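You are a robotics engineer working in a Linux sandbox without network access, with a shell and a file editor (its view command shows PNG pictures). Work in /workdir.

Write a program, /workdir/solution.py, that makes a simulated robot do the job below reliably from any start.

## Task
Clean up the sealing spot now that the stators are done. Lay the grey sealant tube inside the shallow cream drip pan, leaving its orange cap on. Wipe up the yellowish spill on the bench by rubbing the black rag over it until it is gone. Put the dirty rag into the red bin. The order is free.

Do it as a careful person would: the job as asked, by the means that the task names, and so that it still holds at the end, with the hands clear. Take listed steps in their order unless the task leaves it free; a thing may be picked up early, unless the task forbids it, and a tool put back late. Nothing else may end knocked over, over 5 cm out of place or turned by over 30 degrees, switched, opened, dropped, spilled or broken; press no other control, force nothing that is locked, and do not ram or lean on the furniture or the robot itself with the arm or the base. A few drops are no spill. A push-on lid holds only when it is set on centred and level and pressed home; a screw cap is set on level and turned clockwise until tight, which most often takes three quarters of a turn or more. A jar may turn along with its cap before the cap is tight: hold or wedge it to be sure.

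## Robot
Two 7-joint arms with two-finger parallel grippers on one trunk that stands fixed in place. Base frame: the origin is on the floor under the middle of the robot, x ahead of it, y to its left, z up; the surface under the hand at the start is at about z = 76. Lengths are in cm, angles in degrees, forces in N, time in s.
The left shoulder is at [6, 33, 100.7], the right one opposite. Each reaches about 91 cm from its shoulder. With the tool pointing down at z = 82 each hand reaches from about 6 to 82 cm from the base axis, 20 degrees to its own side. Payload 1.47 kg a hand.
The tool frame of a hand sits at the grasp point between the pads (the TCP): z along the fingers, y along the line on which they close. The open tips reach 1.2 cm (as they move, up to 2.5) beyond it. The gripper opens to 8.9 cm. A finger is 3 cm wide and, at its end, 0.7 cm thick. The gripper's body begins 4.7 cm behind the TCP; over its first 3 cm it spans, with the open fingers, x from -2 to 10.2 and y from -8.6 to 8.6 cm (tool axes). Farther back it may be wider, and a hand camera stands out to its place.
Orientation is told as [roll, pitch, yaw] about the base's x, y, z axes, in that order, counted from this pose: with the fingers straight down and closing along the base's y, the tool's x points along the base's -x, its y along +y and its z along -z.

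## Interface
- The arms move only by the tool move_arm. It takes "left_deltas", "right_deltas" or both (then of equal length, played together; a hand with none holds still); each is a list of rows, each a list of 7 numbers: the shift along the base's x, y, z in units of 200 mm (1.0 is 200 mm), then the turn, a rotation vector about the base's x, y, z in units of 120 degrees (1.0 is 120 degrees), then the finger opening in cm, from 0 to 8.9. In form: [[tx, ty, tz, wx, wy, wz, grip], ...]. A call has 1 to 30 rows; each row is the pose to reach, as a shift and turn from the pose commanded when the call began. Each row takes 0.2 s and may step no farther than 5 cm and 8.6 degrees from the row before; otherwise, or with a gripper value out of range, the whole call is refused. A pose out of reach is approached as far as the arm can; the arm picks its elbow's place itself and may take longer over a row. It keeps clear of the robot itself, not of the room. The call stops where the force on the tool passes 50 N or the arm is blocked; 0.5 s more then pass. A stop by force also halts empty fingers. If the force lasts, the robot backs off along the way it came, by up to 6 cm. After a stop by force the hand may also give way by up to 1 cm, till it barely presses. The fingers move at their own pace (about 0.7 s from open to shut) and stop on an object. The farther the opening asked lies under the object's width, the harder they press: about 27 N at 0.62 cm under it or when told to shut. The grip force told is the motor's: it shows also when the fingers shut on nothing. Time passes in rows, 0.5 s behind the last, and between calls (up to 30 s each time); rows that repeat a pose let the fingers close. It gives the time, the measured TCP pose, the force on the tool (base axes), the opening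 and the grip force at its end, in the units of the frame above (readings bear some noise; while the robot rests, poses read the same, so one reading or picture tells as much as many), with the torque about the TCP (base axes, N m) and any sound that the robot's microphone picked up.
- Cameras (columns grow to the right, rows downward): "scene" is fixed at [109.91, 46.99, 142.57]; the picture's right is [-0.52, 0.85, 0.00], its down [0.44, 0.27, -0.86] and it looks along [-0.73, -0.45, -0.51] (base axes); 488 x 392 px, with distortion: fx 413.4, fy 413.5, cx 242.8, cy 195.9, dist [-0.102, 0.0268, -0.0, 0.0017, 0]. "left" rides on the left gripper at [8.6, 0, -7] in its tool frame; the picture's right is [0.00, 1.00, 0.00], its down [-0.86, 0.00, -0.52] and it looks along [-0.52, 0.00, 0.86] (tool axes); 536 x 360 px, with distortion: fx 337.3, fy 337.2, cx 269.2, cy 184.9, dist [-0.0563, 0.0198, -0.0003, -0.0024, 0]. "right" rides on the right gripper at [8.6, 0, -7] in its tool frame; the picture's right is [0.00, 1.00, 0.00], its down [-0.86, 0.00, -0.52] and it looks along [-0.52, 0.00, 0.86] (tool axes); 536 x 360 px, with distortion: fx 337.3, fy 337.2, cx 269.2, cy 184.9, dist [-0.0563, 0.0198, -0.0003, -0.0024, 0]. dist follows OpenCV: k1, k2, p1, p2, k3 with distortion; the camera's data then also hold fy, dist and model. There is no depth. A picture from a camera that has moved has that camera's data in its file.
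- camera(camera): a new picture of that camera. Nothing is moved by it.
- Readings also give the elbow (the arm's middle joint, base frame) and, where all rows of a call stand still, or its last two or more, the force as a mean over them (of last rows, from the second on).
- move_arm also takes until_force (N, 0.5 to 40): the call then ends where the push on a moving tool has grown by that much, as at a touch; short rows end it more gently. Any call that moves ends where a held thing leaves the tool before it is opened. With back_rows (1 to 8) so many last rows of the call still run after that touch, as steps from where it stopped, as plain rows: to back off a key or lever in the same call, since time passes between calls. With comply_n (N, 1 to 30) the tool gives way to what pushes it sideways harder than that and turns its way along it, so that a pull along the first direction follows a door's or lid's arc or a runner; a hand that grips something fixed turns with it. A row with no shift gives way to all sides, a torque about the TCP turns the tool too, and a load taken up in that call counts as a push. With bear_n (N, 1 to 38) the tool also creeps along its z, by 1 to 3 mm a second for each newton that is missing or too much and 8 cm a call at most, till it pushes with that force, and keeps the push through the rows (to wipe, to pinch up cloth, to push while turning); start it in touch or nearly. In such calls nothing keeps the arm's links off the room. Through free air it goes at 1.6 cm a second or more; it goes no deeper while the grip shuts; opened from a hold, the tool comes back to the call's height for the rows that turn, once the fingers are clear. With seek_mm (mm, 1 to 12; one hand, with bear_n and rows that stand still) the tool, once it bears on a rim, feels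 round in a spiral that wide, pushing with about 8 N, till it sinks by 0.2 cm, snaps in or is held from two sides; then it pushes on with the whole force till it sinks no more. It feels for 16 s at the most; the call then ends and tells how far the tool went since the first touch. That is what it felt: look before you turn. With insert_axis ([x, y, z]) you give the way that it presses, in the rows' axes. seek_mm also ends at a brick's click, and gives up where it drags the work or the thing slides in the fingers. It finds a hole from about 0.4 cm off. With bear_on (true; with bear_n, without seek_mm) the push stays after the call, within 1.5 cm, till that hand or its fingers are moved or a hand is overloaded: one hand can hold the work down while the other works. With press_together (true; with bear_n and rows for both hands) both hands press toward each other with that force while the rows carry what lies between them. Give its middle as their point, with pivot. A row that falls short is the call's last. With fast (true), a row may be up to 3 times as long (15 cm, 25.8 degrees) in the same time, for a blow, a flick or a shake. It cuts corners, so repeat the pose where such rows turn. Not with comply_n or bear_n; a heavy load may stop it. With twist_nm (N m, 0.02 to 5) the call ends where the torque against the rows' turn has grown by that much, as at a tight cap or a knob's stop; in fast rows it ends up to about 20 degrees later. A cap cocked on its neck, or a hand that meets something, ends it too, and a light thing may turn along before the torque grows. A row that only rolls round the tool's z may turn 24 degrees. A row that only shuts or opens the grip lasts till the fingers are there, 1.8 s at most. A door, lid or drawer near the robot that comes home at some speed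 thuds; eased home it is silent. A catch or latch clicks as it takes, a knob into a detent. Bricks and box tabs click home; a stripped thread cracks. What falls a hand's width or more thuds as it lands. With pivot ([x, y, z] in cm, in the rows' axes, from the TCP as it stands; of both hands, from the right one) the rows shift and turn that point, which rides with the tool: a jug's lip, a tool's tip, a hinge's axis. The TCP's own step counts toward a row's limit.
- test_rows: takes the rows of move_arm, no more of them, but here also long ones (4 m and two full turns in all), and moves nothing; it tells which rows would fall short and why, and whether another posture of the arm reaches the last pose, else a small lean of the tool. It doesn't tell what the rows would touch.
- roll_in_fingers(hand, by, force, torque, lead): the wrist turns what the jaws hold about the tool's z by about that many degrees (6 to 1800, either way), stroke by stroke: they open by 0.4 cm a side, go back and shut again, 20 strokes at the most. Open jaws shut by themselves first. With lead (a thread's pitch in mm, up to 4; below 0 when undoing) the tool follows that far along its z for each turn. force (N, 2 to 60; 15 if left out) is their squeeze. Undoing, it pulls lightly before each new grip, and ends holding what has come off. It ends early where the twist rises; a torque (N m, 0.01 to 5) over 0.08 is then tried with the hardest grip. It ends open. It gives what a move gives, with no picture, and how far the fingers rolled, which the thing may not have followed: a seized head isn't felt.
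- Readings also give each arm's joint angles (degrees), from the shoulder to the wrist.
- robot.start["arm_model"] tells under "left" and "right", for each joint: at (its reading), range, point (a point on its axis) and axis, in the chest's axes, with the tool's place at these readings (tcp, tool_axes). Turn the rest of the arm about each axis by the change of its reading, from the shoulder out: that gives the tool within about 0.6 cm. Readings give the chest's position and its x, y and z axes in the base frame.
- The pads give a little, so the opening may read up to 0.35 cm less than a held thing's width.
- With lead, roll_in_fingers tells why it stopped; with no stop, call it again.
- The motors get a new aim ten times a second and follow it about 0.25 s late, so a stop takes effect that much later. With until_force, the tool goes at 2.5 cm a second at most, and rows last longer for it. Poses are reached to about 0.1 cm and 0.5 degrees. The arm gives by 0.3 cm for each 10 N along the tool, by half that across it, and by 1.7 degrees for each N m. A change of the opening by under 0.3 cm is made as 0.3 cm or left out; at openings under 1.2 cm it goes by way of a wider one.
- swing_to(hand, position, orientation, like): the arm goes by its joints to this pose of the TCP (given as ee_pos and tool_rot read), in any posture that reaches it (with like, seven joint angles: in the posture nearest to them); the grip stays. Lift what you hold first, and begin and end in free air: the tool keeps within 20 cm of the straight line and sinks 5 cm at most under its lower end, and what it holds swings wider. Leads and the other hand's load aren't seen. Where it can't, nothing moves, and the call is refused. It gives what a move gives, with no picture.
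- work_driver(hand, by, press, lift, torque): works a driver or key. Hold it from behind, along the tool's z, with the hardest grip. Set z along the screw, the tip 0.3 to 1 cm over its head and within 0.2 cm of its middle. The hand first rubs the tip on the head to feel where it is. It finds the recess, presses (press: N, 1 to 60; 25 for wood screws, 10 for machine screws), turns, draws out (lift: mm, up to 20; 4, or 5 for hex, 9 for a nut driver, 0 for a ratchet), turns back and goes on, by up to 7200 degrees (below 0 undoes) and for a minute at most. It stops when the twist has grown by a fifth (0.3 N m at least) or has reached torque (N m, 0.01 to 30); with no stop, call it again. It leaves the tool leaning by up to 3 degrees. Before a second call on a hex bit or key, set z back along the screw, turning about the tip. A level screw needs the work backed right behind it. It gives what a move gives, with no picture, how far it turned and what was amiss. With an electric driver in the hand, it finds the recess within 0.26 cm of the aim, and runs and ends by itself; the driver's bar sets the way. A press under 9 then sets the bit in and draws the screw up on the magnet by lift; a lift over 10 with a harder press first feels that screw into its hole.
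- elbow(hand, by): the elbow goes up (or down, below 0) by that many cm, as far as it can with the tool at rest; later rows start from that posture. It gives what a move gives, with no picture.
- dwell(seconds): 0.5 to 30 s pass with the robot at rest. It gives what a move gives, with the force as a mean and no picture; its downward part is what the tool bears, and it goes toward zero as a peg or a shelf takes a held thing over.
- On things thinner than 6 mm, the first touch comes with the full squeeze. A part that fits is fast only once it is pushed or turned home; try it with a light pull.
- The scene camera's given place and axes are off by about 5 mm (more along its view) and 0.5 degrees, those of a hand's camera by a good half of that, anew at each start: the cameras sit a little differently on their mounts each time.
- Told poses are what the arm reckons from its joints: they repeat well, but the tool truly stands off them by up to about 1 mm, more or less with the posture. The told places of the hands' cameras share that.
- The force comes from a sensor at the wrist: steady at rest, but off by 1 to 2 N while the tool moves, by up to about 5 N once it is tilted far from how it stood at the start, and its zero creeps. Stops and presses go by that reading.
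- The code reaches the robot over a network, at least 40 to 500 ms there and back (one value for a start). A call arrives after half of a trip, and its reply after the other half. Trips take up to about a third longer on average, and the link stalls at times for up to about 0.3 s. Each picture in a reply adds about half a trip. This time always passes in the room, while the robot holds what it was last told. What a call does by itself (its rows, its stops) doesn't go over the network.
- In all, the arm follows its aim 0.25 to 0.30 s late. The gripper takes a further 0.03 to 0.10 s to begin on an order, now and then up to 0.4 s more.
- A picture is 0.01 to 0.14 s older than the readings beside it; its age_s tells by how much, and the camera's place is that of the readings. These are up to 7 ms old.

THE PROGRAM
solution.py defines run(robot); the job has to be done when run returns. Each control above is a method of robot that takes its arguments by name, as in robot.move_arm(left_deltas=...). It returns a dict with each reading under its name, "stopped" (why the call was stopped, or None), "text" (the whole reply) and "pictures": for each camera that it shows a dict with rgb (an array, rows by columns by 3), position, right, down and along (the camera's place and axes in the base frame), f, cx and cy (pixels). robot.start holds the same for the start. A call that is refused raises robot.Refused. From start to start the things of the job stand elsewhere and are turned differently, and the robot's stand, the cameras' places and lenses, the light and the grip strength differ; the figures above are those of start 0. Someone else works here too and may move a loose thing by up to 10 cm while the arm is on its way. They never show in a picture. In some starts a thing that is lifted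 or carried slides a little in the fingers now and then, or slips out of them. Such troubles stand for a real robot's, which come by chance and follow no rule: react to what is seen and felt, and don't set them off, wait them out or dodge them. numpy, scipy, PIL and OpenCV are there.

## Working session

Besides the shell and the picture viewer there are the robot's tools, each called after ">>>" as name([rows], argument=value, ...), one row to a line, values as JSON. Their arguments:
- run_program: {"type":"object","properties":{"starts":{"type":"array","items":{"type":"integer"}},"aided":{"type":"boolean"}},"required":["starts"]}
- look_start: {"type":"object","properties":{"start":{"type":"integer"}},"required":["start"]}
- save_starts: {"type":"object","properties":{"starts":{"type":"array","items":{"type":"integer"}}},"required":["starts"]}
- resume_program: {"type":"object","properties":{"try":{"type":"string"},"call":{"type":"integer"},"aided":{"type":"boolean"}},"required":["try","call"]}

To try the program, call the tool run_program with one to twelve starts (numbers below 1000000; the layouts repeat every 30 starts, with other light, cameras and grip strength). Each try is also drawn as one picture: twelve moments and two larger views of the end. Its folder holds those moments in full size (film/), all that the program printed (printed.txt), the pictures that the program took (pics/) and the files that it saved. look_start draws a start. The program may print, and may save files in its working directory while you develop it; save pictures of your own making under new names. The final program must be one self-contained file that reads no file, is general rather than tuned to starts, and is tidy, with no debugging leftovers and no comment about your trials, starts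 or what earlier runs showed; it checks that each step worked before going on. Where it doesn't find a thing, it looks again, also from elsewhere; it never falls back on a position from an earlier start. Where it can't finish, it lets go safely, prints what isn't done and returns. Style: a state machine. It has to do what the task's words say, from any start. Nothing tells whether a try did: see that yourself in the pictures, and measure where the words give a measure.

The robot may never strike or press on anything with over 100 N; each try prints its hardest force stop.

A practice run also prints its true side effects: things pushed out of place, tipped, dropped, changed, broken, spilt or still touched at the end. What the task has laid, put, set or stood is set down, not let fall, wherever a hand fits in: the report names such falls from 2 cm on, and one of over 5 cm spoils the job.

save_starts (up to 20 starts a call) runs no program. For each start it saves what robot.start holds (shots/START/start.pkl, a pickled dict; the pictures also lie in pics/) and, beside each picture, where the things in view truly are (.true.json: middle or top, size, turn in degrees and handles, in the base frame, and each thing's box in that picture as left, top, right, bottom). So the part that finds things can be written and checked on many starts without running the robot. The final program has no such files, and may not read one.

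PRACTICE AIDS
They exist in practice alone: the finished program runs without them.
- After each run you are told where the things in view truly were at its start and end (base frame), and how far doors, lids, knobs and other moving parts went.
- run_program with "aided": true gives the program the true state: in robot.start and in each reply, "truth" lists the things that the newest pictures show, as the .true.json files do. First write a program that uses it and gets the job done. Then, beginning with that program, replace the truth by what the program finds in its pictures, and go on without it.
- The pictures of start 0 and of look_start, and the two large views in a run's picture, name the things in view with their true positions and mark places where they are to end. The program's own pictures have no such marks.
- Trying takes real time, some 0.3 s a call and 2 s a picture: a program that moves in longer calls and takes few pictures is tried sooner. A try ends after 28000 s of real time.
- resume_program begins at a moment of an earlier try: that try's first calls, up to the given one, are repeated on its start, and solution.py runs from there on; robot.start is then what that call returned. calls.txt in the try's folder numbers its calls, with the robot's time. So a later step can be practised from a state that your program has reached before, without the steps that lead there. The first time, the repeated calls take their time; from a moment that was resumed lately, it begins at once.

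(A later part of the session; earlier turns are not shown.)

>>> run_program(starts=[2036,2037,2038,2039,2040,2041,2042,2043,2044,2045,2046,2047])

```text
start 2036: the program ran to its end; ended at 168 s after 107 calls; force stops 0; side effects: none; picture: runs/028_start2036/film.png
truly, at the start (base frame, cm): sealant tube middle [44.3, -23.0, 77.2], turned 0.0 degrees; drip pan middle [62.7, -14.0, 76.8], turned -89.0 degrees; rag middle [45.0, -3.1, 76.9], its own corners [[37.1, -2.0, 76.1], [38.3, -11.1, 76.6], [53.6, -2.2, 77.0], [51.6, 3.3, 76.0]], 59% lying open; reject bin middle [45.2, 28.6, 79.7], turned -95.0 degrees; test button middle [61.0, 17.0, 81.4], slid to -0.0 (shut 0.0, open 0.4); nozzle cap middle [51.1, -23.0, 77.8], turned 0.0 degrees; grooved block middle [65.0, 3.0, 76.5], turned -90.0 degrees; tester power switch middle [65.8, 22.0, 82.2], turned to -0.0 degrees (shut 0.0, open 50.0)
truly, at the end (base frame, cm): sealant tube middle [62.4, -14.0, 77.5], turned -53.0 degrees; drip pan middle [62.7, -14.0, 76.8], turned -89.0 degrees; rag middle [46.1, 29.4, 77.5], its own corners [[43.5, 27.5, 76.6], [43.4, 23.5, 76.4], [50.7, 25.7, 76.6], [48.8, 34.4, 76.9]], 37% lying open; reject bin middle [45.2, 28.6, 79.7], turned -95.0 degrees; nozzle cap middle [66.5, -19.5, 78.1], turned -53.0 degrees; rubber stamp middle [41.0, 64.0, 79.9], turned -86.0 degrees; solvent spray trigger middle [85.0, 7.1, 98.5], turned to -0.0 degrees (shut 0.0, open 20.0); grooved block middle [65.0, 3.0, 76.5], turned -90.0 degrees; pad of batch slips middle [42.5, 49.0, 76.4], turned -86.0 degrees; parts brush middle [82.0, -10.0, 77.7], turned -82.0 degrees; solvent spray middle [85.5, 3.5, 89.5], turned -82.0 degrees; wash beaker middle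 [85.0, -23.0, 80.7], turned -90.0 degrees; ink pad middle [58.5, 61.5, 76.8], turned -90.0 degrees; test button middle [61.0, 17.0, 81.4], slid to -0.0 (shut 0.0, open 0.4); marker pen middle [57.0, 48.5, 76.9], turned -8.0 degrees
truly, parts that move: test button slides from 0 (shut) to 4 (open) mm: -0 at the start, -0 to -0 on the way, -0 at the end; tester power switch turns from 0 (shut) to 50 (open) degrees: -0 at the start, -0 to -0 on the way, -0 at the end; solvent spray trigger turns from 0 (shut) to 20 (open) degrees: -0 at the start, -0 to -0 on the way, -0 at the end; tester lid turns from 0 (shut) to 95 (open) degrees: -0 at the start, -0 to -0 on the way, -0 at the end; contact pad slides from 0 (shut) to 3 (open) mm: -0 at the start, -0 to -0 on the way, -0 at the end
Done: laying the tube in the drip pan
Done: wiping up the spill
Done: putting the rag into the red bin

start 2037: the program ran to its end; ended at 191 s after 112 calls; force stops 0; side effects: none; picture: runs/028_start2037/film.png
truly, at the start (base frame, cm): sealant tube middle [44.3, -13.0, 77.2], turned 0.0 degrees; drip pan middle [62.7, -4.0, 76.8], turned -89.0 degrees; rag middle [45.0, 6.9, 76.9], its own corners [[37.1, 8.0, 76.1], [38.3, -1.1, 76.6], [53.6, 7.8, 77.0], [51.6, 13.3, 76.0]], 59% lying open; reject bin middle [42.5, 31.0, 79.7], turned 88.0 degrees; sealed stator middle [44.0, -40.3, 80.2], turned 157.0 degrees; bare stator middle [55.0, -40.4, 80.2], turned -90.0 degrees; bare stator middle [43.8, -40.6, 77.4], turned -109.0 degrees; nozzle cap middle [51.1, -13.0, 77.8], turned 0.0 degrees; bare stator middle [54.8, -40.6, 77.4], turned -58.0 degrees; sealed stator middle [44.0, -52.5, 80.2], turned -62.0 degrees; bare stator middle [66.0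, -40.5, 80.2], turned 160.0 degrees; sealed stator middle [54.9, -52.4, 80.2], turned -28.0 degrees; bare stator middle [43.8, -52.6, 77.4], turned 28.0 degrees; test button middle [61.0, 27.0, 81.4], slid to -0.0 (shut 0.0, open 0.4); bare stator middle [65.8, -40.5, 77.4], turned -7.0 degrees; upper stator tray middle [60.4, -52.5, 80.5], turned -90.0 degrees
truly, at the end (base frame, cm): sealant tube middle [62.4, -4.1, 77.5], turned -53.0 degrees; drip pan middle [62.7, -4.0, 76.8], turned -89.0 degrees; rag middle [44.1, 30.3, 77.5], its own corners [[40.9, 29.3, 76.5], [42.4, 24.7, 76.5], [48.3, 26.6, 76.7], [47.2, 34.6, 76.4]], 29% lying open; reject bin middle [42.5, 31.0, 79.7], turned 88.0 degrees; nozzle cap middle [66.6, -9.6, 78.1], turned -53.0 degrees; rubber stamp middle [41.0, 74.0, 79.9], turned -86.0 degrees; pad of batch slips middle [42.5, 59.0, 76.4], turned -86.0 degrees; grooved block middle [65.0, 13.0, 76.5], turned -90.0 degrees; parts brush middle [82.0, 0.0, 77.7], turned -82.0 degrees; solvent spray middle [85.5, 13.5, 89.5], turned -82.0 degrees; wash beaker middle [85.0, -13.0, 80.7], turned -90.0 degrees; marker pen middle [57.0, 58.5, 76.9], turned -8.0 degrees; test button middle [61.0, 27.0, 81.4], slid to -0.0 (shut 0.0, open 0.4); ink pad middle [58.5, 71.5, 76.8], turned -90.0 degrees; tester lid middle [64.2, 41.5, 84.7], turned to -0.0 degrees (shut 0.0, open 95.0); contact pad middle [64.5, 41.5, 83.7], slid to -0.0 (shut 0.0, open 0.3)
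truly, parts that move: test button slides from 0 (shut) to 4 (open) mm: -0 at the start, -0 to -0 on the way, -0 at the end; tester lid turns from 0 (shut) to 95 (open) degrees: -0 at the start, -0 to -0 on the way, -0 at the end; contact pad slides from 0 (shut) to 3 (open) mm: -0 at the start, -0 to -0 on the way, -0 at the end; solvent spray trigger turns from 0 (shut) to 20 (open) degrees: -0 at the start, -0 to -0 on the way, -0 at the end; tester power switch turns from 0 (shut) to 50 (open) degrees: -0 at the start, -0 to -0 on the way, -0 at the end; tool drawer slides from 0 (shut) to 300 (open) mm: 0 at the start, 0 to 0 on the way, 0 at the end
Done: laying the tube in the drip pan
Done: wiping up the spill
Done: putting the rag into the red bin

start 2038: the program ran to its end; ended at 181 s after 108 calls; force stops 0; side effects: none; picture: runs/028_start2038/film.png
truly, at the start (base frame, cm): sealant tube middle [39.3, -13.0, 77.2], turned 0.0 degrees; drip pan middle [57.7, -4.0, 76.8], turned -89.0 degrees; rag middle [40.0, 6.9, 76.9], its own corners [[32.1, 8.0, 76.1], [33.3, -1.1, 76.6], [48.6, 7.8, 77.0], [46.6, 13.3, 76.0]], 59% lying open; reject bin middle [38.5, 36.3, 79.7], turned -105.0 degrees; nozzle cap middle [46.1, -13.0, 77.8], turned 0.0 degrees; sealed stator middle [39.0, -40.2, 80.2], turned 157.0 degrees; bare stator middle [50.0, -40.4, 80.2], turned -90.0 degrees; bare stator middle [38.8, -40.6, 77.4], turned -109.0 degrees; bare stator middle [49.8, -40.6, 77.4], turned -58.0 degrees; bare stator middle [61.0, -40.5, 80.2], turned 160.0 degrees; bare stator middle [60.8, -40.5, 77.4], turned -7.0 degrees; test button middle [56.0, 27.0, 81.4], slid to -0.0 (shut 0.0, open 0.4); sealed stator middle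 [39.0, -52.5, 80.2], turned -62.0 degrees; sealed stator middle [49.9, -52.4, 80.2], turned -28.0 degrees; upper stator tray middle [55.4, -52.5, 80.5], turned -90.0 degrees; bare stator middle [38.8, -52.6, 77.4], turned 28.0 degrees
truly, at the end (base frame, cm): sealant tube middle [57.7, -3.9, 77.5], turned -53.0 degrees; drip pan middle [57.7, -4.0, 76.8], turned -89.0 degrees; rag middle [40.8, 36.9, 77.6], its own corners [[37.1, 35.1, 77.1], [38.6, 31.3, 76.4], [45.8, 35.5, 76.4], [41.9, 41.9, 76.4]], 28% lying open; reject bin middle [38.5, 36.3, 79.7], turned -105.0 degrees; nozzle cap middle [61.9, -9.4, 78.1], turned -53.0 degrees; rubber stamp middle [36.0, 74.0, 79.9], turned -86.0 degrees; pad of batch slips middle [37.5, 59.0, 76.4], turned -86.0 degrees; solvent spray trigger middle [80.0, 17.1, 98.5], turned to -0.0 degrees (shut 0.0, open 20.0); grooved block middle [60.0, 13.0, 76.5], turned -90.0 degrees; marker pen middle [52.0, 58.5, 76.9], turned -8.0 degrees; parts brush middle [77.0, 0.0, 77.7], turned -82.0 degrees; ink pad middle [53.5, 71.5, 76.8], turned -90.0 degrees; solvent spray middle [80.5, 13.5, 89.5], turned -82.0 degrees; wash beaker middle [80.0, -13.0, 80.7], turned -90.0 degrees; tester lid middle [59.2, 41.5, 84.7], turned to -0.0 degrees (shut 0.0, open 95.0); test button middle [56.0, 27.0, 81.4], slid to -0.0 (shut 0.0, open 0.4)
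truly, parts that move: test button slides from 0 (shut) to 4 (open) mm: -0 at the start, -0 to -0 on the way, -0 at the end; tester lid turns from 0 (shut) to 95 (open) degrees: -0 at the start, -0 to -0 on the way, -0 at the end; contact pad slides from 0 (shut) to 3 (open) mm: -0 at the start, -0 to -0 on the way, -0 at the end; solvent spray trigger turns from 0 (shut) to 20 (open) degrees: -0 at the start, -0 to -0 on the way, -0 at the end; tester power switch turns from 0 (shut) to 50 (open) degrees: -0 at the start, -0 to -0 on the way, -0 at the end
Done: laying the tube in the drip pan
Done: wiping up the spill
Done: putting the rag into the red bin

start 2039: the program ran to its end; ended at 191 s after 104 calls; force stops 0; side effects: none; picture: runs/028_start2039/film.png
truly, at the start (base frame, cm): sealant tube middle [39.3, -23.0, 77.2], turned 0.0 degrees; drip pan middle [57.7, -14.0, 76.8], turned -89.0 degrees; rag middle [40.0, -3.1, 76.9], its own corners [[32.1, -2.0, 76.1], [33.3, -11.1, 76.6], [48.6, -2.2, 77.0], [46.6, 3.3, 76.0]], 59% lying open; reject bin middle [40.6, 21.2, 79.7], turned 89.0 degrees; nozzle cap middle [46.1, -23.0, 77.8], turned 0.0 degrees; sealed stator middle [39.0, -50.2, 80.2], turned 157.0 degrees; bare stator middle [38.8, -50.6, 77.4], turned -109.0 degrees; bare stator middle [50.0, -50.4, 80.2], turned -90.0 degrees; bare stator middle [49.8, -50.6, 77.4], turned -58.0 degrees; bare stator middle [61.0, -50.5, 80.2], turned 160.0 degrees; test button middle [56.0, 17.0, 81.4], slid to -0.0 (shut 0.0, open 0.4); sealed stator middle [39.0, -62.5, 80.2], turned -62.0 degrees
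truly, at the end (base frame, cm): sealant tube middle [57.5, -14.3, 77.5], turned -52.0 degrees; drip pan middle [57.7, -14.0, 76.8], turned -89.0 degrees; rag middle [40.8, 21.6, 77.7], its own corners [[39.6, 18.5, 76.4], [39.1, 15.4, 76.4], [46.5, 22.5, 76.6], [39.8, 25.9, 76.4]], 26% lying open; reject bin middle [40.6, 21.2, 79.7], turned 89.0 degrees; nozzle cap middle [61.7, -19.7, 78.1], turned -52.0 degrees; rubber stamp middle [36.0, 64.0, 79.9], turned -86.0 degrees; solvent spray trigger middle [80.0, 7.1, 98.5], turned to -0.0 degrees (shut 0.0, open 20.0); grooved block middle [60.0, 3.0, 76.5], turned -90.0 degrees; pad of batch slips middle [37.5, 49.0, 76.4], turned -86.0 degrees; ink pad middle [53.5, 61.5, 76.8], turned -90.0 degrees; parts brush middle [77.0, -10.0, 77.7], turned -82.0 degrees; solvent spray middle [80.5, 3.5, 89.5], turned -82.0 degrees; wash beaker middle [80.0, -23.0, 80.7], turned -90.0 degrees; marker pen middle [52.0, 48.5, 76.9], turned -8.0 degrees; test button middle [56.0, 17.0, 81.4], slid to -0.0 (shut 0.0, open 0.4); tester power switch middle [60.8, 22.0, 82.2], turned to -0.0 degrees (shut 0.0, open 50.0)
truly, parts that move: test button slides from 0 (shut) to 4 (open) mm: -0 at the start, -0 to -0 on the way, -0 at the end; solvent spray trigger turns from 0 (shut) to 20 (open) degrees: -0 at the start, -0 to -0 on the way, -0 at the end; tester power switch turns from 0 (shut) to 50 (open) degrees: -0 at the start, -0 to -0 on the way, -0 at the end; tester lid turns from 0 (shut) to 95 (open) degrees: -0 at the start, -0 to -0 on the way, -0 at the end; contact pad slides from 0 (shut) to 3 (open) mm: -0 at the start, -0 to -0 on the way, -0 at the end
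Done: laying the tube in the drip pan
Done: wiping up the spill
Done: putting the rag into the red bin

start 2040: the program ran to its end; ended at 158 s after 108 calls; force stops 0; side effects: none; picture: runs/028_start2040/film.png
truly, at the start (base frame, cm): sealant tube middle [44.3, -18.0, 77.2], turned 0.0 degrees; drip pan middle [62.7, -9.0, 76.8], turned -89.0 degrees; rag middle [45.0, 1.9, 76.9], its own corners [[37.1, 3.0, 76.1], [38.3, -6.1, 76.6], [53.6, 2.8, 77.0], [51.6, 8.3, 76.0]], 59% lying open; reject bin middle [42.3, 32.5, 79.7], turned -89.0 degrees; sealed stator middle [44.0, -45.3, 80.2], turned 157.0 degrees; bare stator middle [55.0, -45.4, 80.2], turned -90.0 degrees; bare stator middle [43.8, -45.6, 77.4], turned -109.0 degrees; nozzle cap middle [51.1, -18.0, 77.8], turned 0.0 degrees; bare stator middle [54.8, -45.6, 77.4], turned -58.0 degrees; bare stator middle [66.0, -45.5, 80.2], turned 160.0 degrees; sealed stator middle [44.0, -57.5, 80.2], turned -62.0 degrees; sealed stator middle [54.9, -57.4, 80.2], turned -28.0 degrees; bare stator middle [43.8, -57.6, 77.4], turned 28.0 degrees; bare stator middle [65.8, -45.5, 77.4], turned -7.0 degrees; upper stator tray middle [60.4, -57.5, 80.5], turned -90.0 degrees; bare stator middle [54.8, -57.6, 77.4], turned 79.0 degrees
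truly, at the end (base frame, cm): sealant tube middle [62.7, -8.8, 77.5], turned -51.0 degrees; drip pan middle [62.7, -9.0, 76.8], turned -89.0 degrees; rag middle [43.6, 32.9, 77.6], its own corners [[41.0, 30.0, 76.4], [44.5, 28.2, 76.4], [47.1, 31.2, 76.4], [46.0, 36.7, 76.4]], 28% lying open; reject bin middle [42.3, 32.5, 79.7], turned -89.0 degrees; nozzle cap middle [67.0, -14.2, 78.1], turned -51.0 degrees; rubber stamp middle [41.0, 69.0, 79.9], turned -86.0 degrees; pad of batch slips middle [42.5, 54.0, 76.4], turned -86.0 degrees; grooved block middle [65.0, 8.0, 76.5], turned -90.0 degrees; parts brush middle [82.0, -5.0, 77.7], turned -82.0 degrees; solvent spray middle [85.5, 8.5, 89.5], turned -82.0 degrees; wash beaker middle [85.0, -18.0, 80.7], turned -90.0 degrees; ink pad middle [58.5, 66.5, 76.8], turned -90.0 degrees; marker pen middle [57.0, 53.5, 76.9], turned -8.0 degrees; test button middle [61.0, 22.0, 81.4], slid to -0.0 (shut 0.0, open 0.4); tester power switch middle [65.8, 27.0, 82.2], turned to -0.0 degrees (shut 0.0, open 50.0)
truly, parts that move: test button slides from 0 (shut) to 4 (open) mm: -0 at the start, -0 to -0 on the way, -0 at the end; tester power switch turns from 0 (shut) to 50 (open) degrees: -0 at the start, -0 to -0 on the way, -0 at the end; tester lid turns from 0 (shut) to 95 (open) degrees: -0 at the start, -0 to -0 on the way, -0 at the end; contact pad slides from 0 (shut) to 3 (open) mm: -0 at the start, -0 to -0 on the way, -0 at the end; tool drawer slides from 0 (shut) to 300 (open) mm: 0 at the start, 0 to 0 on the way, 0 at the end
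Done: laying the tube in the drip pan
Done: wiping up the spill
Done: putting the rag into the red bin

start 2041: the program ran to its end; ended at 184 s after 106 calls; force stops 0; side effects: none; picture: runs/028_start2041/film.png
truly, at the start (base frame, cm): sealant tube middle [49.3, -18.0, 77.2], turned 0.0 degrees; drip pan middle [67.8, -9.0, 76.8], turned -88.0 degrees; rag middle [50.0, 1.9, 76.9], its own corners [[42.1, 3.0, 76.1], [43.3, -6.1, 76.6], [58.6, 2.8, 77.0], [56.6, 8.3, 76.0]], 59% lying open; reject bin middle [47.1, 24.8, 79.7], turned 85.0 degrees; sealed stator middle [49.0, -45.2, 80.2], turned 157.0 degrees; bare stator middle [60.0, -45.4, 80.2], turned -90.0 degrees; bare stator middle [48.8, -45.6, 77.4], turned -109.0 degrees; nozzle cap middle [56.1, -18.0, 77.8], turned 0.0 degrees; bare stator middle [59.8, -45.6, 77.4], turned -58.0 degrees; sealed stator middle [49.0, -57.5, 80.2], turned -62.0 degrees; bare stator middle [71.0, -45.5, 80.2], turned 160.0 degrees; bare stator middle [48.8, -57.6, 77.4], turned 28.0 degrees; sealed stator middle [59.9, -57.4, 80.2], turned -28.0 degrees; bare stator middle [70.8, -45.5, 77.4], turned -7.0 degrees; bare stator middle [59.8, -57.6, 77.4], turned 79.0 degrees; upper stator tray middle [65.4, -57.4, 80.5], turned -90.0 degrees
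truly, at the end (base frame, cm): sealant tube middle [67.6, -8.8, 77.5], turned -52.0 degrees; drip pan middle [67.7, -9.0, 76.8], turned -88.0 degrees; rag middle [48.2, 24.8, 77.6], its own corners [[42.9, 22.7, 76.4], [47.5, 19.1, 76.4], [53.4, 24.6, 76.7], [50.6, 28.9, 76.4]], 27% lying open; reject bin middle [47.1, 24.8, 79.7], turned 85.0 degrees; nozzle cap middle [71.8, -14.2, 78.1], turned -52.0 degrees; rubber stamp middle [46.0, 69.0, 79.9], turned -86.0 degrees; solvent spray trigger middle [90.0, 12.1, 98.5], turned to -0.0 degrees (shut 0.0, open 20.0); grooved block middle [70.0, 8.0, 76.5], turned -90.0 degrees; pad of batch slips middle [47.5, 54.0, 76.4], turned -86.0 degrees; parts brush middle [87.0, -5.0, 77.7], turned -82.0 degrees; solvent spray middle [90.5, 8.5, 89.5], turned -82.0 degrees; wash beaker middle [90.0, -18.0, 80.7], turned -90.0 degrees; test button middle [66.0, 22.0, 81.4], slid to -0.0 (shut 0.0, open 0.4); ink pad middle [63.5, 66.5, 76.8], turned -90.0 degrees; marker pen middle [62.0, 53.5, 76.9], turned -8.0 degrees; tester power switch middle [70.8, 27.0, 82.2], turned to -0.0 degrees (shut 0.0, open 50.0)
truly, parts that move: solvent spray trigger turns from 0 (shut) to 20 (open) degrees: -0 at the start, -0 to -0 on the way, -0 at the end; test button slides from 0 (shut) to 4 (open) mm: -0 at the start, -0 to -0 on the way, -0 at the end; tester power switch turns from 0 (shut) to 50 (open) degrees: -0 at the start, -0 to -0 on the way, -0 at the end; tester lid turns from 0 (shut) to 95 (open) degrees: -0 at the start, -0 to -0 on the way, -0 at the end; contact pad slides from 0 (shut) to 3 (open) mm: -0 at the start, -0 to -0 on the way, -0 at the end; tool drawer slides from 0 (shut) to 300 (open) mm: 0 at the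 start, 0 to 0 on the way, 0 at the end
Done: laying the tube in the drip pan
Done: wiping up the spill
Done: putting the rag into the red bin

start 2042: the program ran to its end; ended at 171 s after 107 calls; force stops 0; side effects: none; picture: runs/028_start2042/film.png
truly, at the start (base frame, cm): sealant tube middle [49.3, -18.0, 77.2], turned 0.0 degrees; drip pan middle [67.7, -9.0, 76.8], turned -89.0 degrees; rag middle [50.0, 1.9, 76.9], its own corners [[42.1, 3.0, 76.1], [43.3, -6.1, 76.6], [58.6, 2.8, 77.0], [56.6, 8.3, 76.0]], 59% lying open; reject bin middle [47.9, 28.3, 79.7], turned -91.0 degrees; nozzle cap middle [56.1, -18.0, 77.8], turned 0.0 degrees; sealed stator middle [49.0, -45.3, 80.2], turned 157.0 degrees; bare stator middle [48.8, -45.6, 77.4], turned -109.0 degrees; bare stator middle [60.0, -45.4, 80.2], turned -90.0 degrees; bare stator middle [59.8, -45.6, 77.4], turned -58.0 degrees; test button middle [66.0, 22.0, 81.4], slid to -0.0 (shut 0.0, open 0.4); sealed stator middle [49.0, -57.5, 80.2], turned -62.0 degrees
truly, at the end (base frame, cm): sealant tube middle [67.9, -8.8, 77.5], turned -51.0 degrees; drip pan middle [67.7, -9.0, 76.8], turned -89.0 degrees; rag middle [49.0, 27.6, 77.6], its own corners [[44.8, 25.2, 76.4], [44.3, 23.2, 76.4], [52.4, 24.4, 76.5], [54.3, 31.9, 76.4]], 31% lying open; reject bin middle [47.9, 28.3, 79.7], turned -91.0 degrees; nozzle cap middle [72.2, -14.2, 78.1], turned -51.0 degrees; rubber stamp middle [46.0, 69.0, 79.9], turned -86.0 degrees; solvent spray trigger middle [90.0, 12.1, 98.5], turned to -0.0 degrees (shut 0.0, open 20.0); grooved block middle [70.0, 8.0, 76.5], turned -90.0 degrees; pad of batch slips middle [47.5, 54.0, 76.4], turned -86.0 degrees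; parts brush middle [87.0, -5.0, 77.7], turned -82.0 degrees; solvent spray middle [90.5, 8.5, 89.5], turned -82.0 degrees; wash beaker middle [90.0, -18.0, 80.7], turned -90.0 degrees; test button middle [66.0, 22.0, 81.4], slid to -0.0 (shut 0.0, open 0.4); ink pad middle [63.5, 66.5, 76.8], turned -90.0 degrees; marker pen middle [62.0, 53.5, 76.9], turned -8.0 degrees; tester power switch middle [70.8, 27.0, 82.2], turned to -0.0 degrees (shut 0.0, open 50.0)
truly, parts that move: test button slides from 0 (shut) to 4 (open) mm: -0 at the start, -0 to -0 on the way, -0 at the end; solvent spray trigger turns from 0 (shut) to 20 (open) degrees: -0 at the start, -0 to -0 on the way, -0 at the end; tester power switch turns from 0 (shut) to 50 (open) degrees: -0 at the start, -0 to -0 on the way, -0 at the end; tester lid turns from 0 (shut) to 95 (open) degrees: -0 at the start, -0 to -0 on the way, -0 at the end; contact pad slides from 0 (shut) to 3 (open) mm: -0 at the start, -0 to -0 on the way, -0 at the end; tool drawer slides from 0 (shut) to 300 (open) mm: 0 at the start, 0 to 0 on the way, 0 at the end
Done: laying the tube in the drip pan
Done: wiping up the spill
Done: putting the rag into the red bin

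start 2043: the program ran to its end; ended at 212 s after 125 calls; force stops 0; side effects: none; picture: runs/028_start2043/film.png
truly, at the start (base frame, cm): sealant tube middle [44.3, -18.0, 77.2], turned 0.0 degrees; drip pan middle [62.7, -9.0, 76.8], turned -89.0 degrees; rag middle [45.0, 1.9, 76.9], its own corners [[37.1, 3.0, 76.1], [38.3, -6.1, 76.6], [53.6, 2.8, 77.0], [51.6, 8.3, 76.0]], 59% lying open; reject bin middle [43.8, 22.5, 79.7], turned -95.0 degrees; sealed stator middle [44.0, -45.3, 80.2], turned 157.0 degrees; nozzle cap middle [51.1, -18.0, 77.8], turned 0.0 degrees; bare stator middle [43.8, -45.6, 77.4], turned -109.0 degrees; bare stator middle [55.0, -45.4, 80.2], turned -90.0 degrees; test button middle [61.0, 22.0, 81.4], slid to -0.0 (shut 0.0, open 0.4); bare stator middle [54.8, -45.6, 77.4], turned -58.0 degrees; sealed stator middle [44.0, -57.5, 80.2], turned -62.0 degrees; grooved block middle [65.0, 8.0, 76.5], turned -90.0 degrees; tester power switch middle [65.8, 27.0, 82.2], turned to -0.0 degrees (shut 0.0, open 50.0); bare stator middle [43.8, -57.6, 77.4], turned 28.0 degrees; bare stator middle [66.0, -45.5, 80.2], turned 160.0 degrees; sealed stator middle [54.9, -57.4, 80.2], turned -28.0 degrees
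truly, at the end (base frame, cm): sealant tube middle [62.6, -9.3, 77.5], turned -51.0 degrees; drip pan middle [62.8, -9.0, 76.8], turned -88.0 degrees; rag middle [44.0, 22.6, 77.6], its own corners [[39.4, 20.7, 76.4], [42.6, 15.9, 76.4], [48.0, 22.4, 77.0], [45.2, 27.7, 76.4]], 30% lying open; reject bin middle [43.8, 22.5, 79.7], turned -95.0 degrees; nozzle cap middle [67.0, -14.6, 78.1], turned -51.0 degrees; rubber stamp middle [41.0, 69.0, 79.9], turned -86.0 degrees; solvent spray trigger middle [85.0, 12.1, 98.5], turned to -0.0 degrees (shut 0.0, open 20.0); pad of batch slips middle [42.5, 54.0, 76.4], turned -86.0 degrees; grooved block middle [65.0, 8.0, 76.5], turned -90.0 degrees; parts brush middle [82.0, -5.0, 77.7], turned -82.0 degrees; solvent spray middle [85.5, 8.5, 89.5], turned -82.0 degrees; wash beaker middle [85.0, -18.0, 80.7], turned -90.0 degrees; ink pad middle [58.5, 66.5, 76.8], turned -90.0 degrees; marker pen middle [57.0, 53.5, 76.9], turned -8.0 degrees; test button middle [61.0, 22.0, 81.4], slid to -0.0 (shut 0.0, open 0.4); tester power switch middle [65.8, 27.0, 82.2], turned to -0.0 degrees (shut 0.0, open 50.0)
truly, parts that move: test button slides from 0 (shut) to 4 (open) mm: -0 at the start, -0 to -0 on the way, -0 at the end; tester power switch turns from 0 (shut) to 50 (open) degrees: -0 at the start, -0 to -0 on the way, -0 at the end; solvent spray trigger turns from 0 (shut) to 20 (open) degrees: -0 at the start, -0 to -0 on the way, -0 at the end; tester lid turns from 0 (shut) to 95 (open) degrees: -0 at the start, -0 to -0 on the way, -0 at the end; contact pad slides from 0 (shut) to 3 (open) mm: -0 at the start, -0 to -0 on the way, -0 at the end; tool drawer slides from 0 (shut) to 300 (open) mm: 0 at the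 start, 0 to 0 on the way, 0 at the end
TAKE_TUBE: stopped in row 3 (right hand): the held thing left the tool; the commanded pose is now the measured one
Done: laying the tube in the drip pan
Done: wiping up the spill
Done: putting the rag into the red bin

start 2044: the program ran to its end; ended at 207 s after 104 calls; force stops 0; side effects: none; picture: runs/028_start2044/film.png
truly, at the start (base frame, cm): sealant tube middle [44.3, -18.0, 77.2], turned 0.0 degrees; drip pan middle [62.7, -9.0, 76.8], turned -89.0 degrees; rag middle [45.0, 1.9, 76.9], its own corners [[37.1, 3.0, 76.1], [38.3, -6.1, 76.6], [53.6, 2.8, 77.0], [51.6, 8.3, 76.0]], 59% lying open; reject bin middle [45.0, 23.3, 79.7], turned 88.0 degrees; nozzle cap middle [51.1, -18.0, 77.8], turned 0.0 degrees; test button middle [61.0, 22.0, 81.4], slid to -0.0 (shut 0.0, open 0.4); sealed stator middle [44.0, -45.3, 80.2], turned 157.0 degrees; bare stator middle [43.8, -45.6, 77.4], turned -109.0 degrees; bare stator middle [55.0, -45.4, 80.2], turned -90.0 degrees; tester power switch middle [65.8, 27.0, 82.2], turned to -0.0 degrees (shut 0.0, open 50.0); grooved block middle [65.0, 8.0, 76.5], turned -90.0 degrees; bare stator middle [54.8, -45.6, 77.4], turned -58.0 degrees; tester lid middle [64.2, 36.5, 84.7], turned to -0.0 degrees (shut 0.0, open 95.0); contact pad middle [64.5, 36.5, 83.7], slid to -0.0 (shut 0.0, open 0.3); bare stator middle [66.0, -45.5, 80.2], turned 160.0 degrees
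truly, at the end (base frame, cm): sealant tube middle [62.8, -8.5, 77.5], turned -52.0 degrees; drip pan middle [62.7, -9.0, 76.8], turned -89.0 degrees; rag middle [46.3, 22.6, 77.6], its own corners [[40.9, 19.1, 76.4], [48.0, 17.7, 76.4], [50.1, 22.6, 76.4], [47.6, 28.1, 76.4]], 32% lying open; reject bin middle [45.0, 23.3, 79.7], turned 88.0 degrees; nozzle cap middle [67.1, -13.9, 78.1], turned -52.0 degrees; rubber stamp middle [41.0, 69.0, 79.9], turned -86.0 degrees; solvent spray trigger middle [85.0, 12.1, 98.5], turned to -0.0 degrees (shut 0.0, open 20.0); pad of batch slips middle [42.5, 54.0, 76.4], turned -86.0 degrees; grooved block middle [65.0, 8.0, 76.5], turned -90.0 degrees; parts brush middle [82.0, -5.0, 77.7], turned -82.0 degrees; solvent spray middle [85.5, 8.5, 89.5], turned -82.0 degrees; wash beaker middle [85.0, -18.0, 80.7], turned -90.0 degrees; ink pad middle [58.5, 66.5, 76.8], turned -90.0 degrees; marker pen middle [57.0, 53.5, 76.9], turned -8.0 degrees; test button middle [61.0, 22.0, 81.4], slid to -0.0 (shut 0.0, open 0.4); tester power switch middle [65.8, 27.0, 82.2], turned to -0.0 degrees (shut 0.0, open 50.0)
truly, parts that move: test button slides from 0 (shut) to 4 (open) mm: -0 at the start, -0 to -0 on the way, -0 at the end; tester power switch turns from 0 (shut) to 50 (open) degrees: -0 at the start, -0 to -0 on the way, -0 at the end; tester lid turns from 0 (shut) to 95 (open) degrees: -0 at the start, -0 to -0 on the way, -0 at the end; contact pad slides from 0 (shut) to 3 (open) mm: -0 at the start, -0 to -0 on the way, -0 at the end; solvent spray trigger turns from 0 (shut) to 20 (open) degrees: -0 at the start, -0 to -0 on the way, -0 at the end; tool drawer slides from 0 (shut) to 300 (open) mm: 0 at the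 start, 0 to 0 on the way, 0 at the end
Done: laying the tube in the drip pan
Done: wiping up the spill
Done: putting the rag into the red bin

start 2045: the program ran to its end; ended at 173 s after 106 calls; force stops 0; side effects: none; picture: runs/028_start2045/film.png
truly, at the start (base frame, cm): sealant tube middle [44.3, -13.0, 77.2], turned 0.0 degrees; drip pan middle [62.8, -4.0, 76.8], turned -88.0 degrees; rag middle [45.0, 6.9, 76.9], its own corners [[37.1, 8.0, 76.1], [38.3, -1.1, 76.6], [53.6, 7.8, 77.0], [51.6, 13.3, 76.0]], 59% lying open; reject bin middle [42.0, 28.5, 79.7], turned 98.0 degrees; nozzle cap middle [51.1, -13.0, 77.8], turned 0.0 degrees; sealed stator middle [44.0, -40.2, 80.2], turned 157.0 degrees; test button middle [61.0, 27.0, 81.4], slid to -0.0 (shut 0.0, open 0.4); bare stator middle [43.8, -40.6, 77.4], turned -109.0 degrees; bare stator middle [55.0, -40.4, 80.2], turned -90.0 degrees; grooved block middle [65.0, 13.0, 76.5], turned -90.0 degrees; tester power switch middle [65.8, 32.0, 82.2], turned to -0.0 degrees (shut 0.0, open 50.0); bare stator middle [54.8, -40.6, 77.4], turned -58.0 degrees
truly, at the end (base frame, cm): sealant tube middle [62.9, -3.5, 77.5], turned -52.0 degrees; drip pan middle [62.8, -4.0, 76.8], turned -89.0 degrees; rag middle [42.8, 28.9, 77.5], its own corners [[39.1, 26.3, 77.1], [40.4, 23.7, 76.4], [48.7, 28.4, 76.6], [43.4, 35.5, 76.4]], 32% lying open; reject bin middle [42.0, 28.5, 79.7], turned 98.0 degrees; nozzle cap middle [67.1, -8.9, 78.1], turned -52.0 degrees; solvent spray trigger middle [85.0, 17.1, 98.5], turned to -0.0 degrees (shut 0.0, open 20.0); rubber stamp middle [41.0, 74.0, 79.9], turned -86.0 degrees; pad of batch slips middle [42.5, 59.0,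 76.4], turned -86.0 degrees; grooved block middle [65.0, 13.0, 76.5], turned -90.0 degrees; parts brush middle [82.0, 0.0, 77.7], turned -82.0 degrees; solvent spray middle [85.5, 13.5, 89.5], turned -82.0 degrees; wash beaker middle [85.0, -13.0, 80.7], turned -90.0 degrees; marker pen middle [57.0, 58.5, 76.9], turned -8.0 degrees; test button middle [61.0, 27.0, 81.4], slid to -0.0 (shut 0.0, open 0.4); ink pad middle [58.5, 71.5, 76.8], turned -90.0 degrees; tester lid middle [64.2, 41.5, 84.7], turned to -0.0 degrees (shut 0.0, open 95.0)
truly, parts that move: test button slides from 0 (shut) to 4 (open) mm: -0 at the start, -0 to -0 on the way, -0 at the end; tester power switch turns from 0 (shut) to 50 (open) degrees: -0 at the start, -0 to -0 on the way, -0 at the end; tester lid turns from 0 (shut) to 95 (open) degrees: -0 at the start, -0 to -0 on the way, -0 at the end; contact pad slides from 0 (shut) to 3 (open) mm: -0 at the start, -0 to -0 on the way, -0 at the end; solvent spray trigger turns from 0 (shut) to 20 (open) degrees: -0 at the start, -0 to -0 on the way, -0 at the end; tool drawer slides from 0 (shut) to 300 (open) mm: 0 at the start, 0 to 0 on the way, 0 at the end
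Done: laying the tube in the drip pan
Done: wiping up the spill
Done: putting the rag into the red bin

start 2046: the program ran to its end; ended at 176 s after 108 calls; force stops 0; side effects: none; picture: runs/028_start2046/film.png
truly, at the start (base frame, cm): sealant tube middle [49.3, -18.0, 77.2], turned 0.0 degrees; drip pan middle [67.7, -9.0, 76.8], turned -89.0 degrees; rag middle [50.0, 1.9, 76.9], its own corners [[42.1, 3.0, 76.1], [43.3, -6.1, 76.6], [58.6, 2.8, 77.0], [56.6, 8.3, 76.0]], 59% lying open; reject bin middle [50.4, 30.0, 79.7], turned -88.0 degrees; sealed stator middle [49.0, -45.3, 80.2], turned 157.0 degrees; nozzle cap middle [56.1, -18.0, 77.8], turned 0.0 degrees; bare stator middle [48.8, -45.6, 77.4], turned -109.0 degrees; test button middle [66.0, 22.0, 81.4], slid to -0.0 (shut 0.0, open 0.4); bare stator middle [60.0, -45.4, 80.2], turned -90.0 degrees; bare stator middle [59.8, -45.6, 77.4], turned -58.0 degrees; sealed stator middle [49.0, -57.5, 80.2], turned -62.0 degrees; grooved block middle [70.0, 8.0, 76.5], turned -90.0 degrees
truly, at the end (base frame, cm): sealant tube middle [67.6, -8.6, 77.5], turned -51.0 degrees; drip pan middle [67.7, -9.0, 76.8], turned -89.0 degrees; rag middle [51.4, 30.6, 77.6], its own corners [[46.7, 28.7, 76.4], [50.7, 25.6, 76.4], [55.5, 29.6, 76.5], [53.1, 36.4, 76.5]], 31% lying open; reject bin middle [50.4, 30.0, 79.7], turned -88.0 degrees; nozzle cap middle [71.9, -14.0, 78.1], turned -51.0 degrees; rubber stamp middle [46.0, 69.0, 79.9], turned -86.0 degrees; solvent spray trigger middle [90.0, 12.1, 98.5], turned to -0.0 degrees (shut 0.0, open 20.0); grooved block middle [70.0, 8.0, 76.5], turned -90.0 degrees; pad of batch slips middle [47.5, 54.0, 76.4],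 turned -86.0 degrees; parts brush middle [87.0, -5.0, 77.7], turned -82.0 degrees; solvent spray middle [90.5, 8.5, 89.5], turned -82.0 degrees; wash beaker middle [90.0, -18.0, 80.7], turned -90.0 degrees; test button middle [66.0, 22.0, 81.4], slid to -0.0 (shut 0.0, open 0.4); ink pad middle [63.5, 66.5, 76.8], turned -90.0 degrees; marker pen middle [62.0, 53.5, 76.9], turned -8.0 degrees; tester power switch middle [70.8, 27.0, 82.2], turned to -0.0 degrees (shut 0.0, open 50.0)
truly, parts that move: test button slides from 0 (shut) to 4 (open) mm: -0 at the start, -0 to -0 on the way, -0 at the end; solvent spray trigger turns from 0 (shut) to 20 (open) degrees: -0 at the start, -0 to -0 on the way, -0 at the end; tester power switch turns from 0 (shut) to 50 (open) degrees: -0 at the start, -0 to -0 on the way, -0 at the end; tester lid turns from 0 (shut) to 95 (open) degrees: -0 at the start, -0 to -0 on the way, -0 at the end; contact pad slides from 0 (shut) to 3 (open) mm: -0 at the start, -0 to -0 on the way, -0 at the end; tool drawer slides from 0 (shut) to 300 (open) mm: 0 at the start, 0 to 0 on the way, 0 at the end
Done: laying the tube in the drip pan
Done: wiping up the spill
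Done: putting the rag into the red bin

start 2047: the program ran to its end; ended at 163 s after 106 calls; force stops 0; side effects: none; picture: runs/028_start2047/film.png
truly, at the start (base frame, cm): sealant tube middle [39.3, -23.0, 77.2], turned 0.0 degrees; drip pan middle [57.7, -14.0, 76.8], turned -89.0 degrees; rag middle [40.0, -3.1, 76.9], its own corners [[32.1, -2.0, 76.1], [33.3, -11.1, 76.6], [48.6, -2.2, 77.0], [46.6, 3.3, 76.0]], 59% lying open; reject bin middle [38.7, 27.3, 79.7], turned -105.0 degrees; nozzle cap middle [46.1, -23.0, 77.8], turned 0.0 degrees; sealed stator middle [39.0, -50.2, 80.2], turned 157.0 degrees; test button middle [56.0, 17.0, 81.4], slid to -0.0 (shut 0.0, open 0.4); bare stator middle [38.8, -50.6, 77.4], turned -109.0 degrees; bare stator middle [50.0, -50.4, 80.2], turned -90.0 degrees; tester power switch middle [60.8, 22.0, 82.2], turned to -0.0 degrees (shut 0.0, open 50.0); bare stator middle [49.8, -50.6, 77.4], turned -58.0 degrees; tester lid middle [59.2, 31.5, 84.7], turned to -0.0 degrees (shut 0.0, open 95.0); grooved block middle [60.0, 3.0, 76.5], turned -90.0 degrees; contact pad middle [59.5, 31.5, 83.7], slid to -0.0 (shut 0.0, open 0.3)
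truly, at the end (base frame, cm): sealant tube middle [58.0, -14.0, 77.5], turned -51.0 degrees; drip pan middle [57.7, -14.0, 76.8], turned -89.0 degrees; rag middle [40.2, 26.8, 77.5], its own corners [[38.2, 25.4, 76.8], [38.3, 22.6, 76.4], [44.7, 25.4, 76.5], [43.4, 29.9, 76.4]], 29% lying open; reject bin middle [38.7, 27.3, 79.7], turned -105.0 degrees; nozzle cap middle [62.3, -19.4, 78.1], turned -51.0 degrees; rubber stamp middle [36.0, 64.0, 79.9], turned -86.0 degrees; solvent spray trigger middle [80.0, 7.1, 98.5], turned to -0.0 degrees (shut 0.0, open 20.0); grooved block middle [60.0, 3.0, 76.5], turned -90.0 degrees; pad of batch slips middle [37.5, 49.0, 76.4], turned -86.0 degrees; ink pad middle [53.5, 61.5, 76.8], turned -90.0 degrees; parts brush middle [77.0, -10.0, 77.7], turned -82.0 degrees; solvent spray middle [80.5, 3.5, 89.5], turned -82.0 degrees; wash beaker middle [80.0, -23.0, 80.7], turned -90.0 degrees; marker pen middle [52.0, 48.5, 76.9], turned -8.0 degrees; test button middle [56.0, 17.0, 81.4], slid to -0.0 (shut 0.0, open 0.4); tester power switch middle [60.8, 22.0, 82.2], turned to -0.0 degrees (shut 0.0, open 50.0)
truly, parts that move: test button slides from 0 (shut) to 4 (open) mm: -0 at the start, -0 to -0 on the way, -0 at the end; tester power switch turns from 0 (shut) to 50 (open) degrees: -0 at the start, -0 to -0 on the way, -0 at the end; tester lid turns from 0 (shut) to 95 (open) degrees: -0 at the start, -0 to -0 on the way, -0 at the end; contact pad slides from 0 (shut) to 3 (open) mm: -0 at the start, -0 to -0 on the way, -0 at the end; solvent spray trigger turns from 0 (shut) to 20 (open) degrees: -0 at the start, -0 to -0 on the way, -0 at the end
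Done: laying the tube in the drip pan
Done: wiping up the spill
Done: putting the rag into the red bin
```

```bash
cd /workdir && cmp solution.py final_v6.py && cmp solution.py runs/028_start2047/solution.py && python3 spillpics.py 'runs/028_*' && grep -l "TUBE:\|RAG:\|WIPE:\|SPILL:" runs/026_*/printed.txt runs/028_*/printed.txt; grep -c "^Done" runs/026_*/printed.txt runs/028_*/printed.txt | cut -d: -f2 | sort | uniq -c
```

```text
runs/026_start2030/printed.txt
runs/026_start2033/printed.txt
runs/026_start2035/printed.txt
runs/028_start2043/printed.txt
     24 3
```

View /workdir/view/s.png

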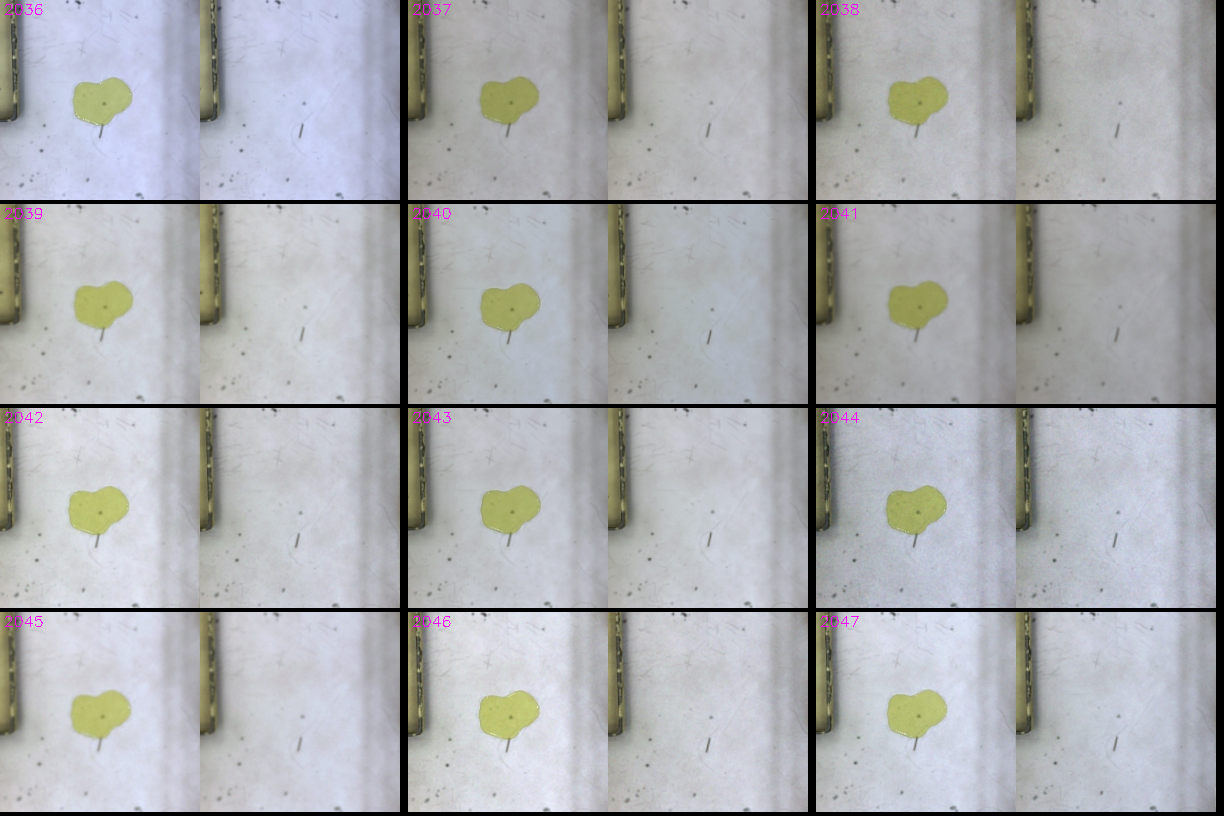

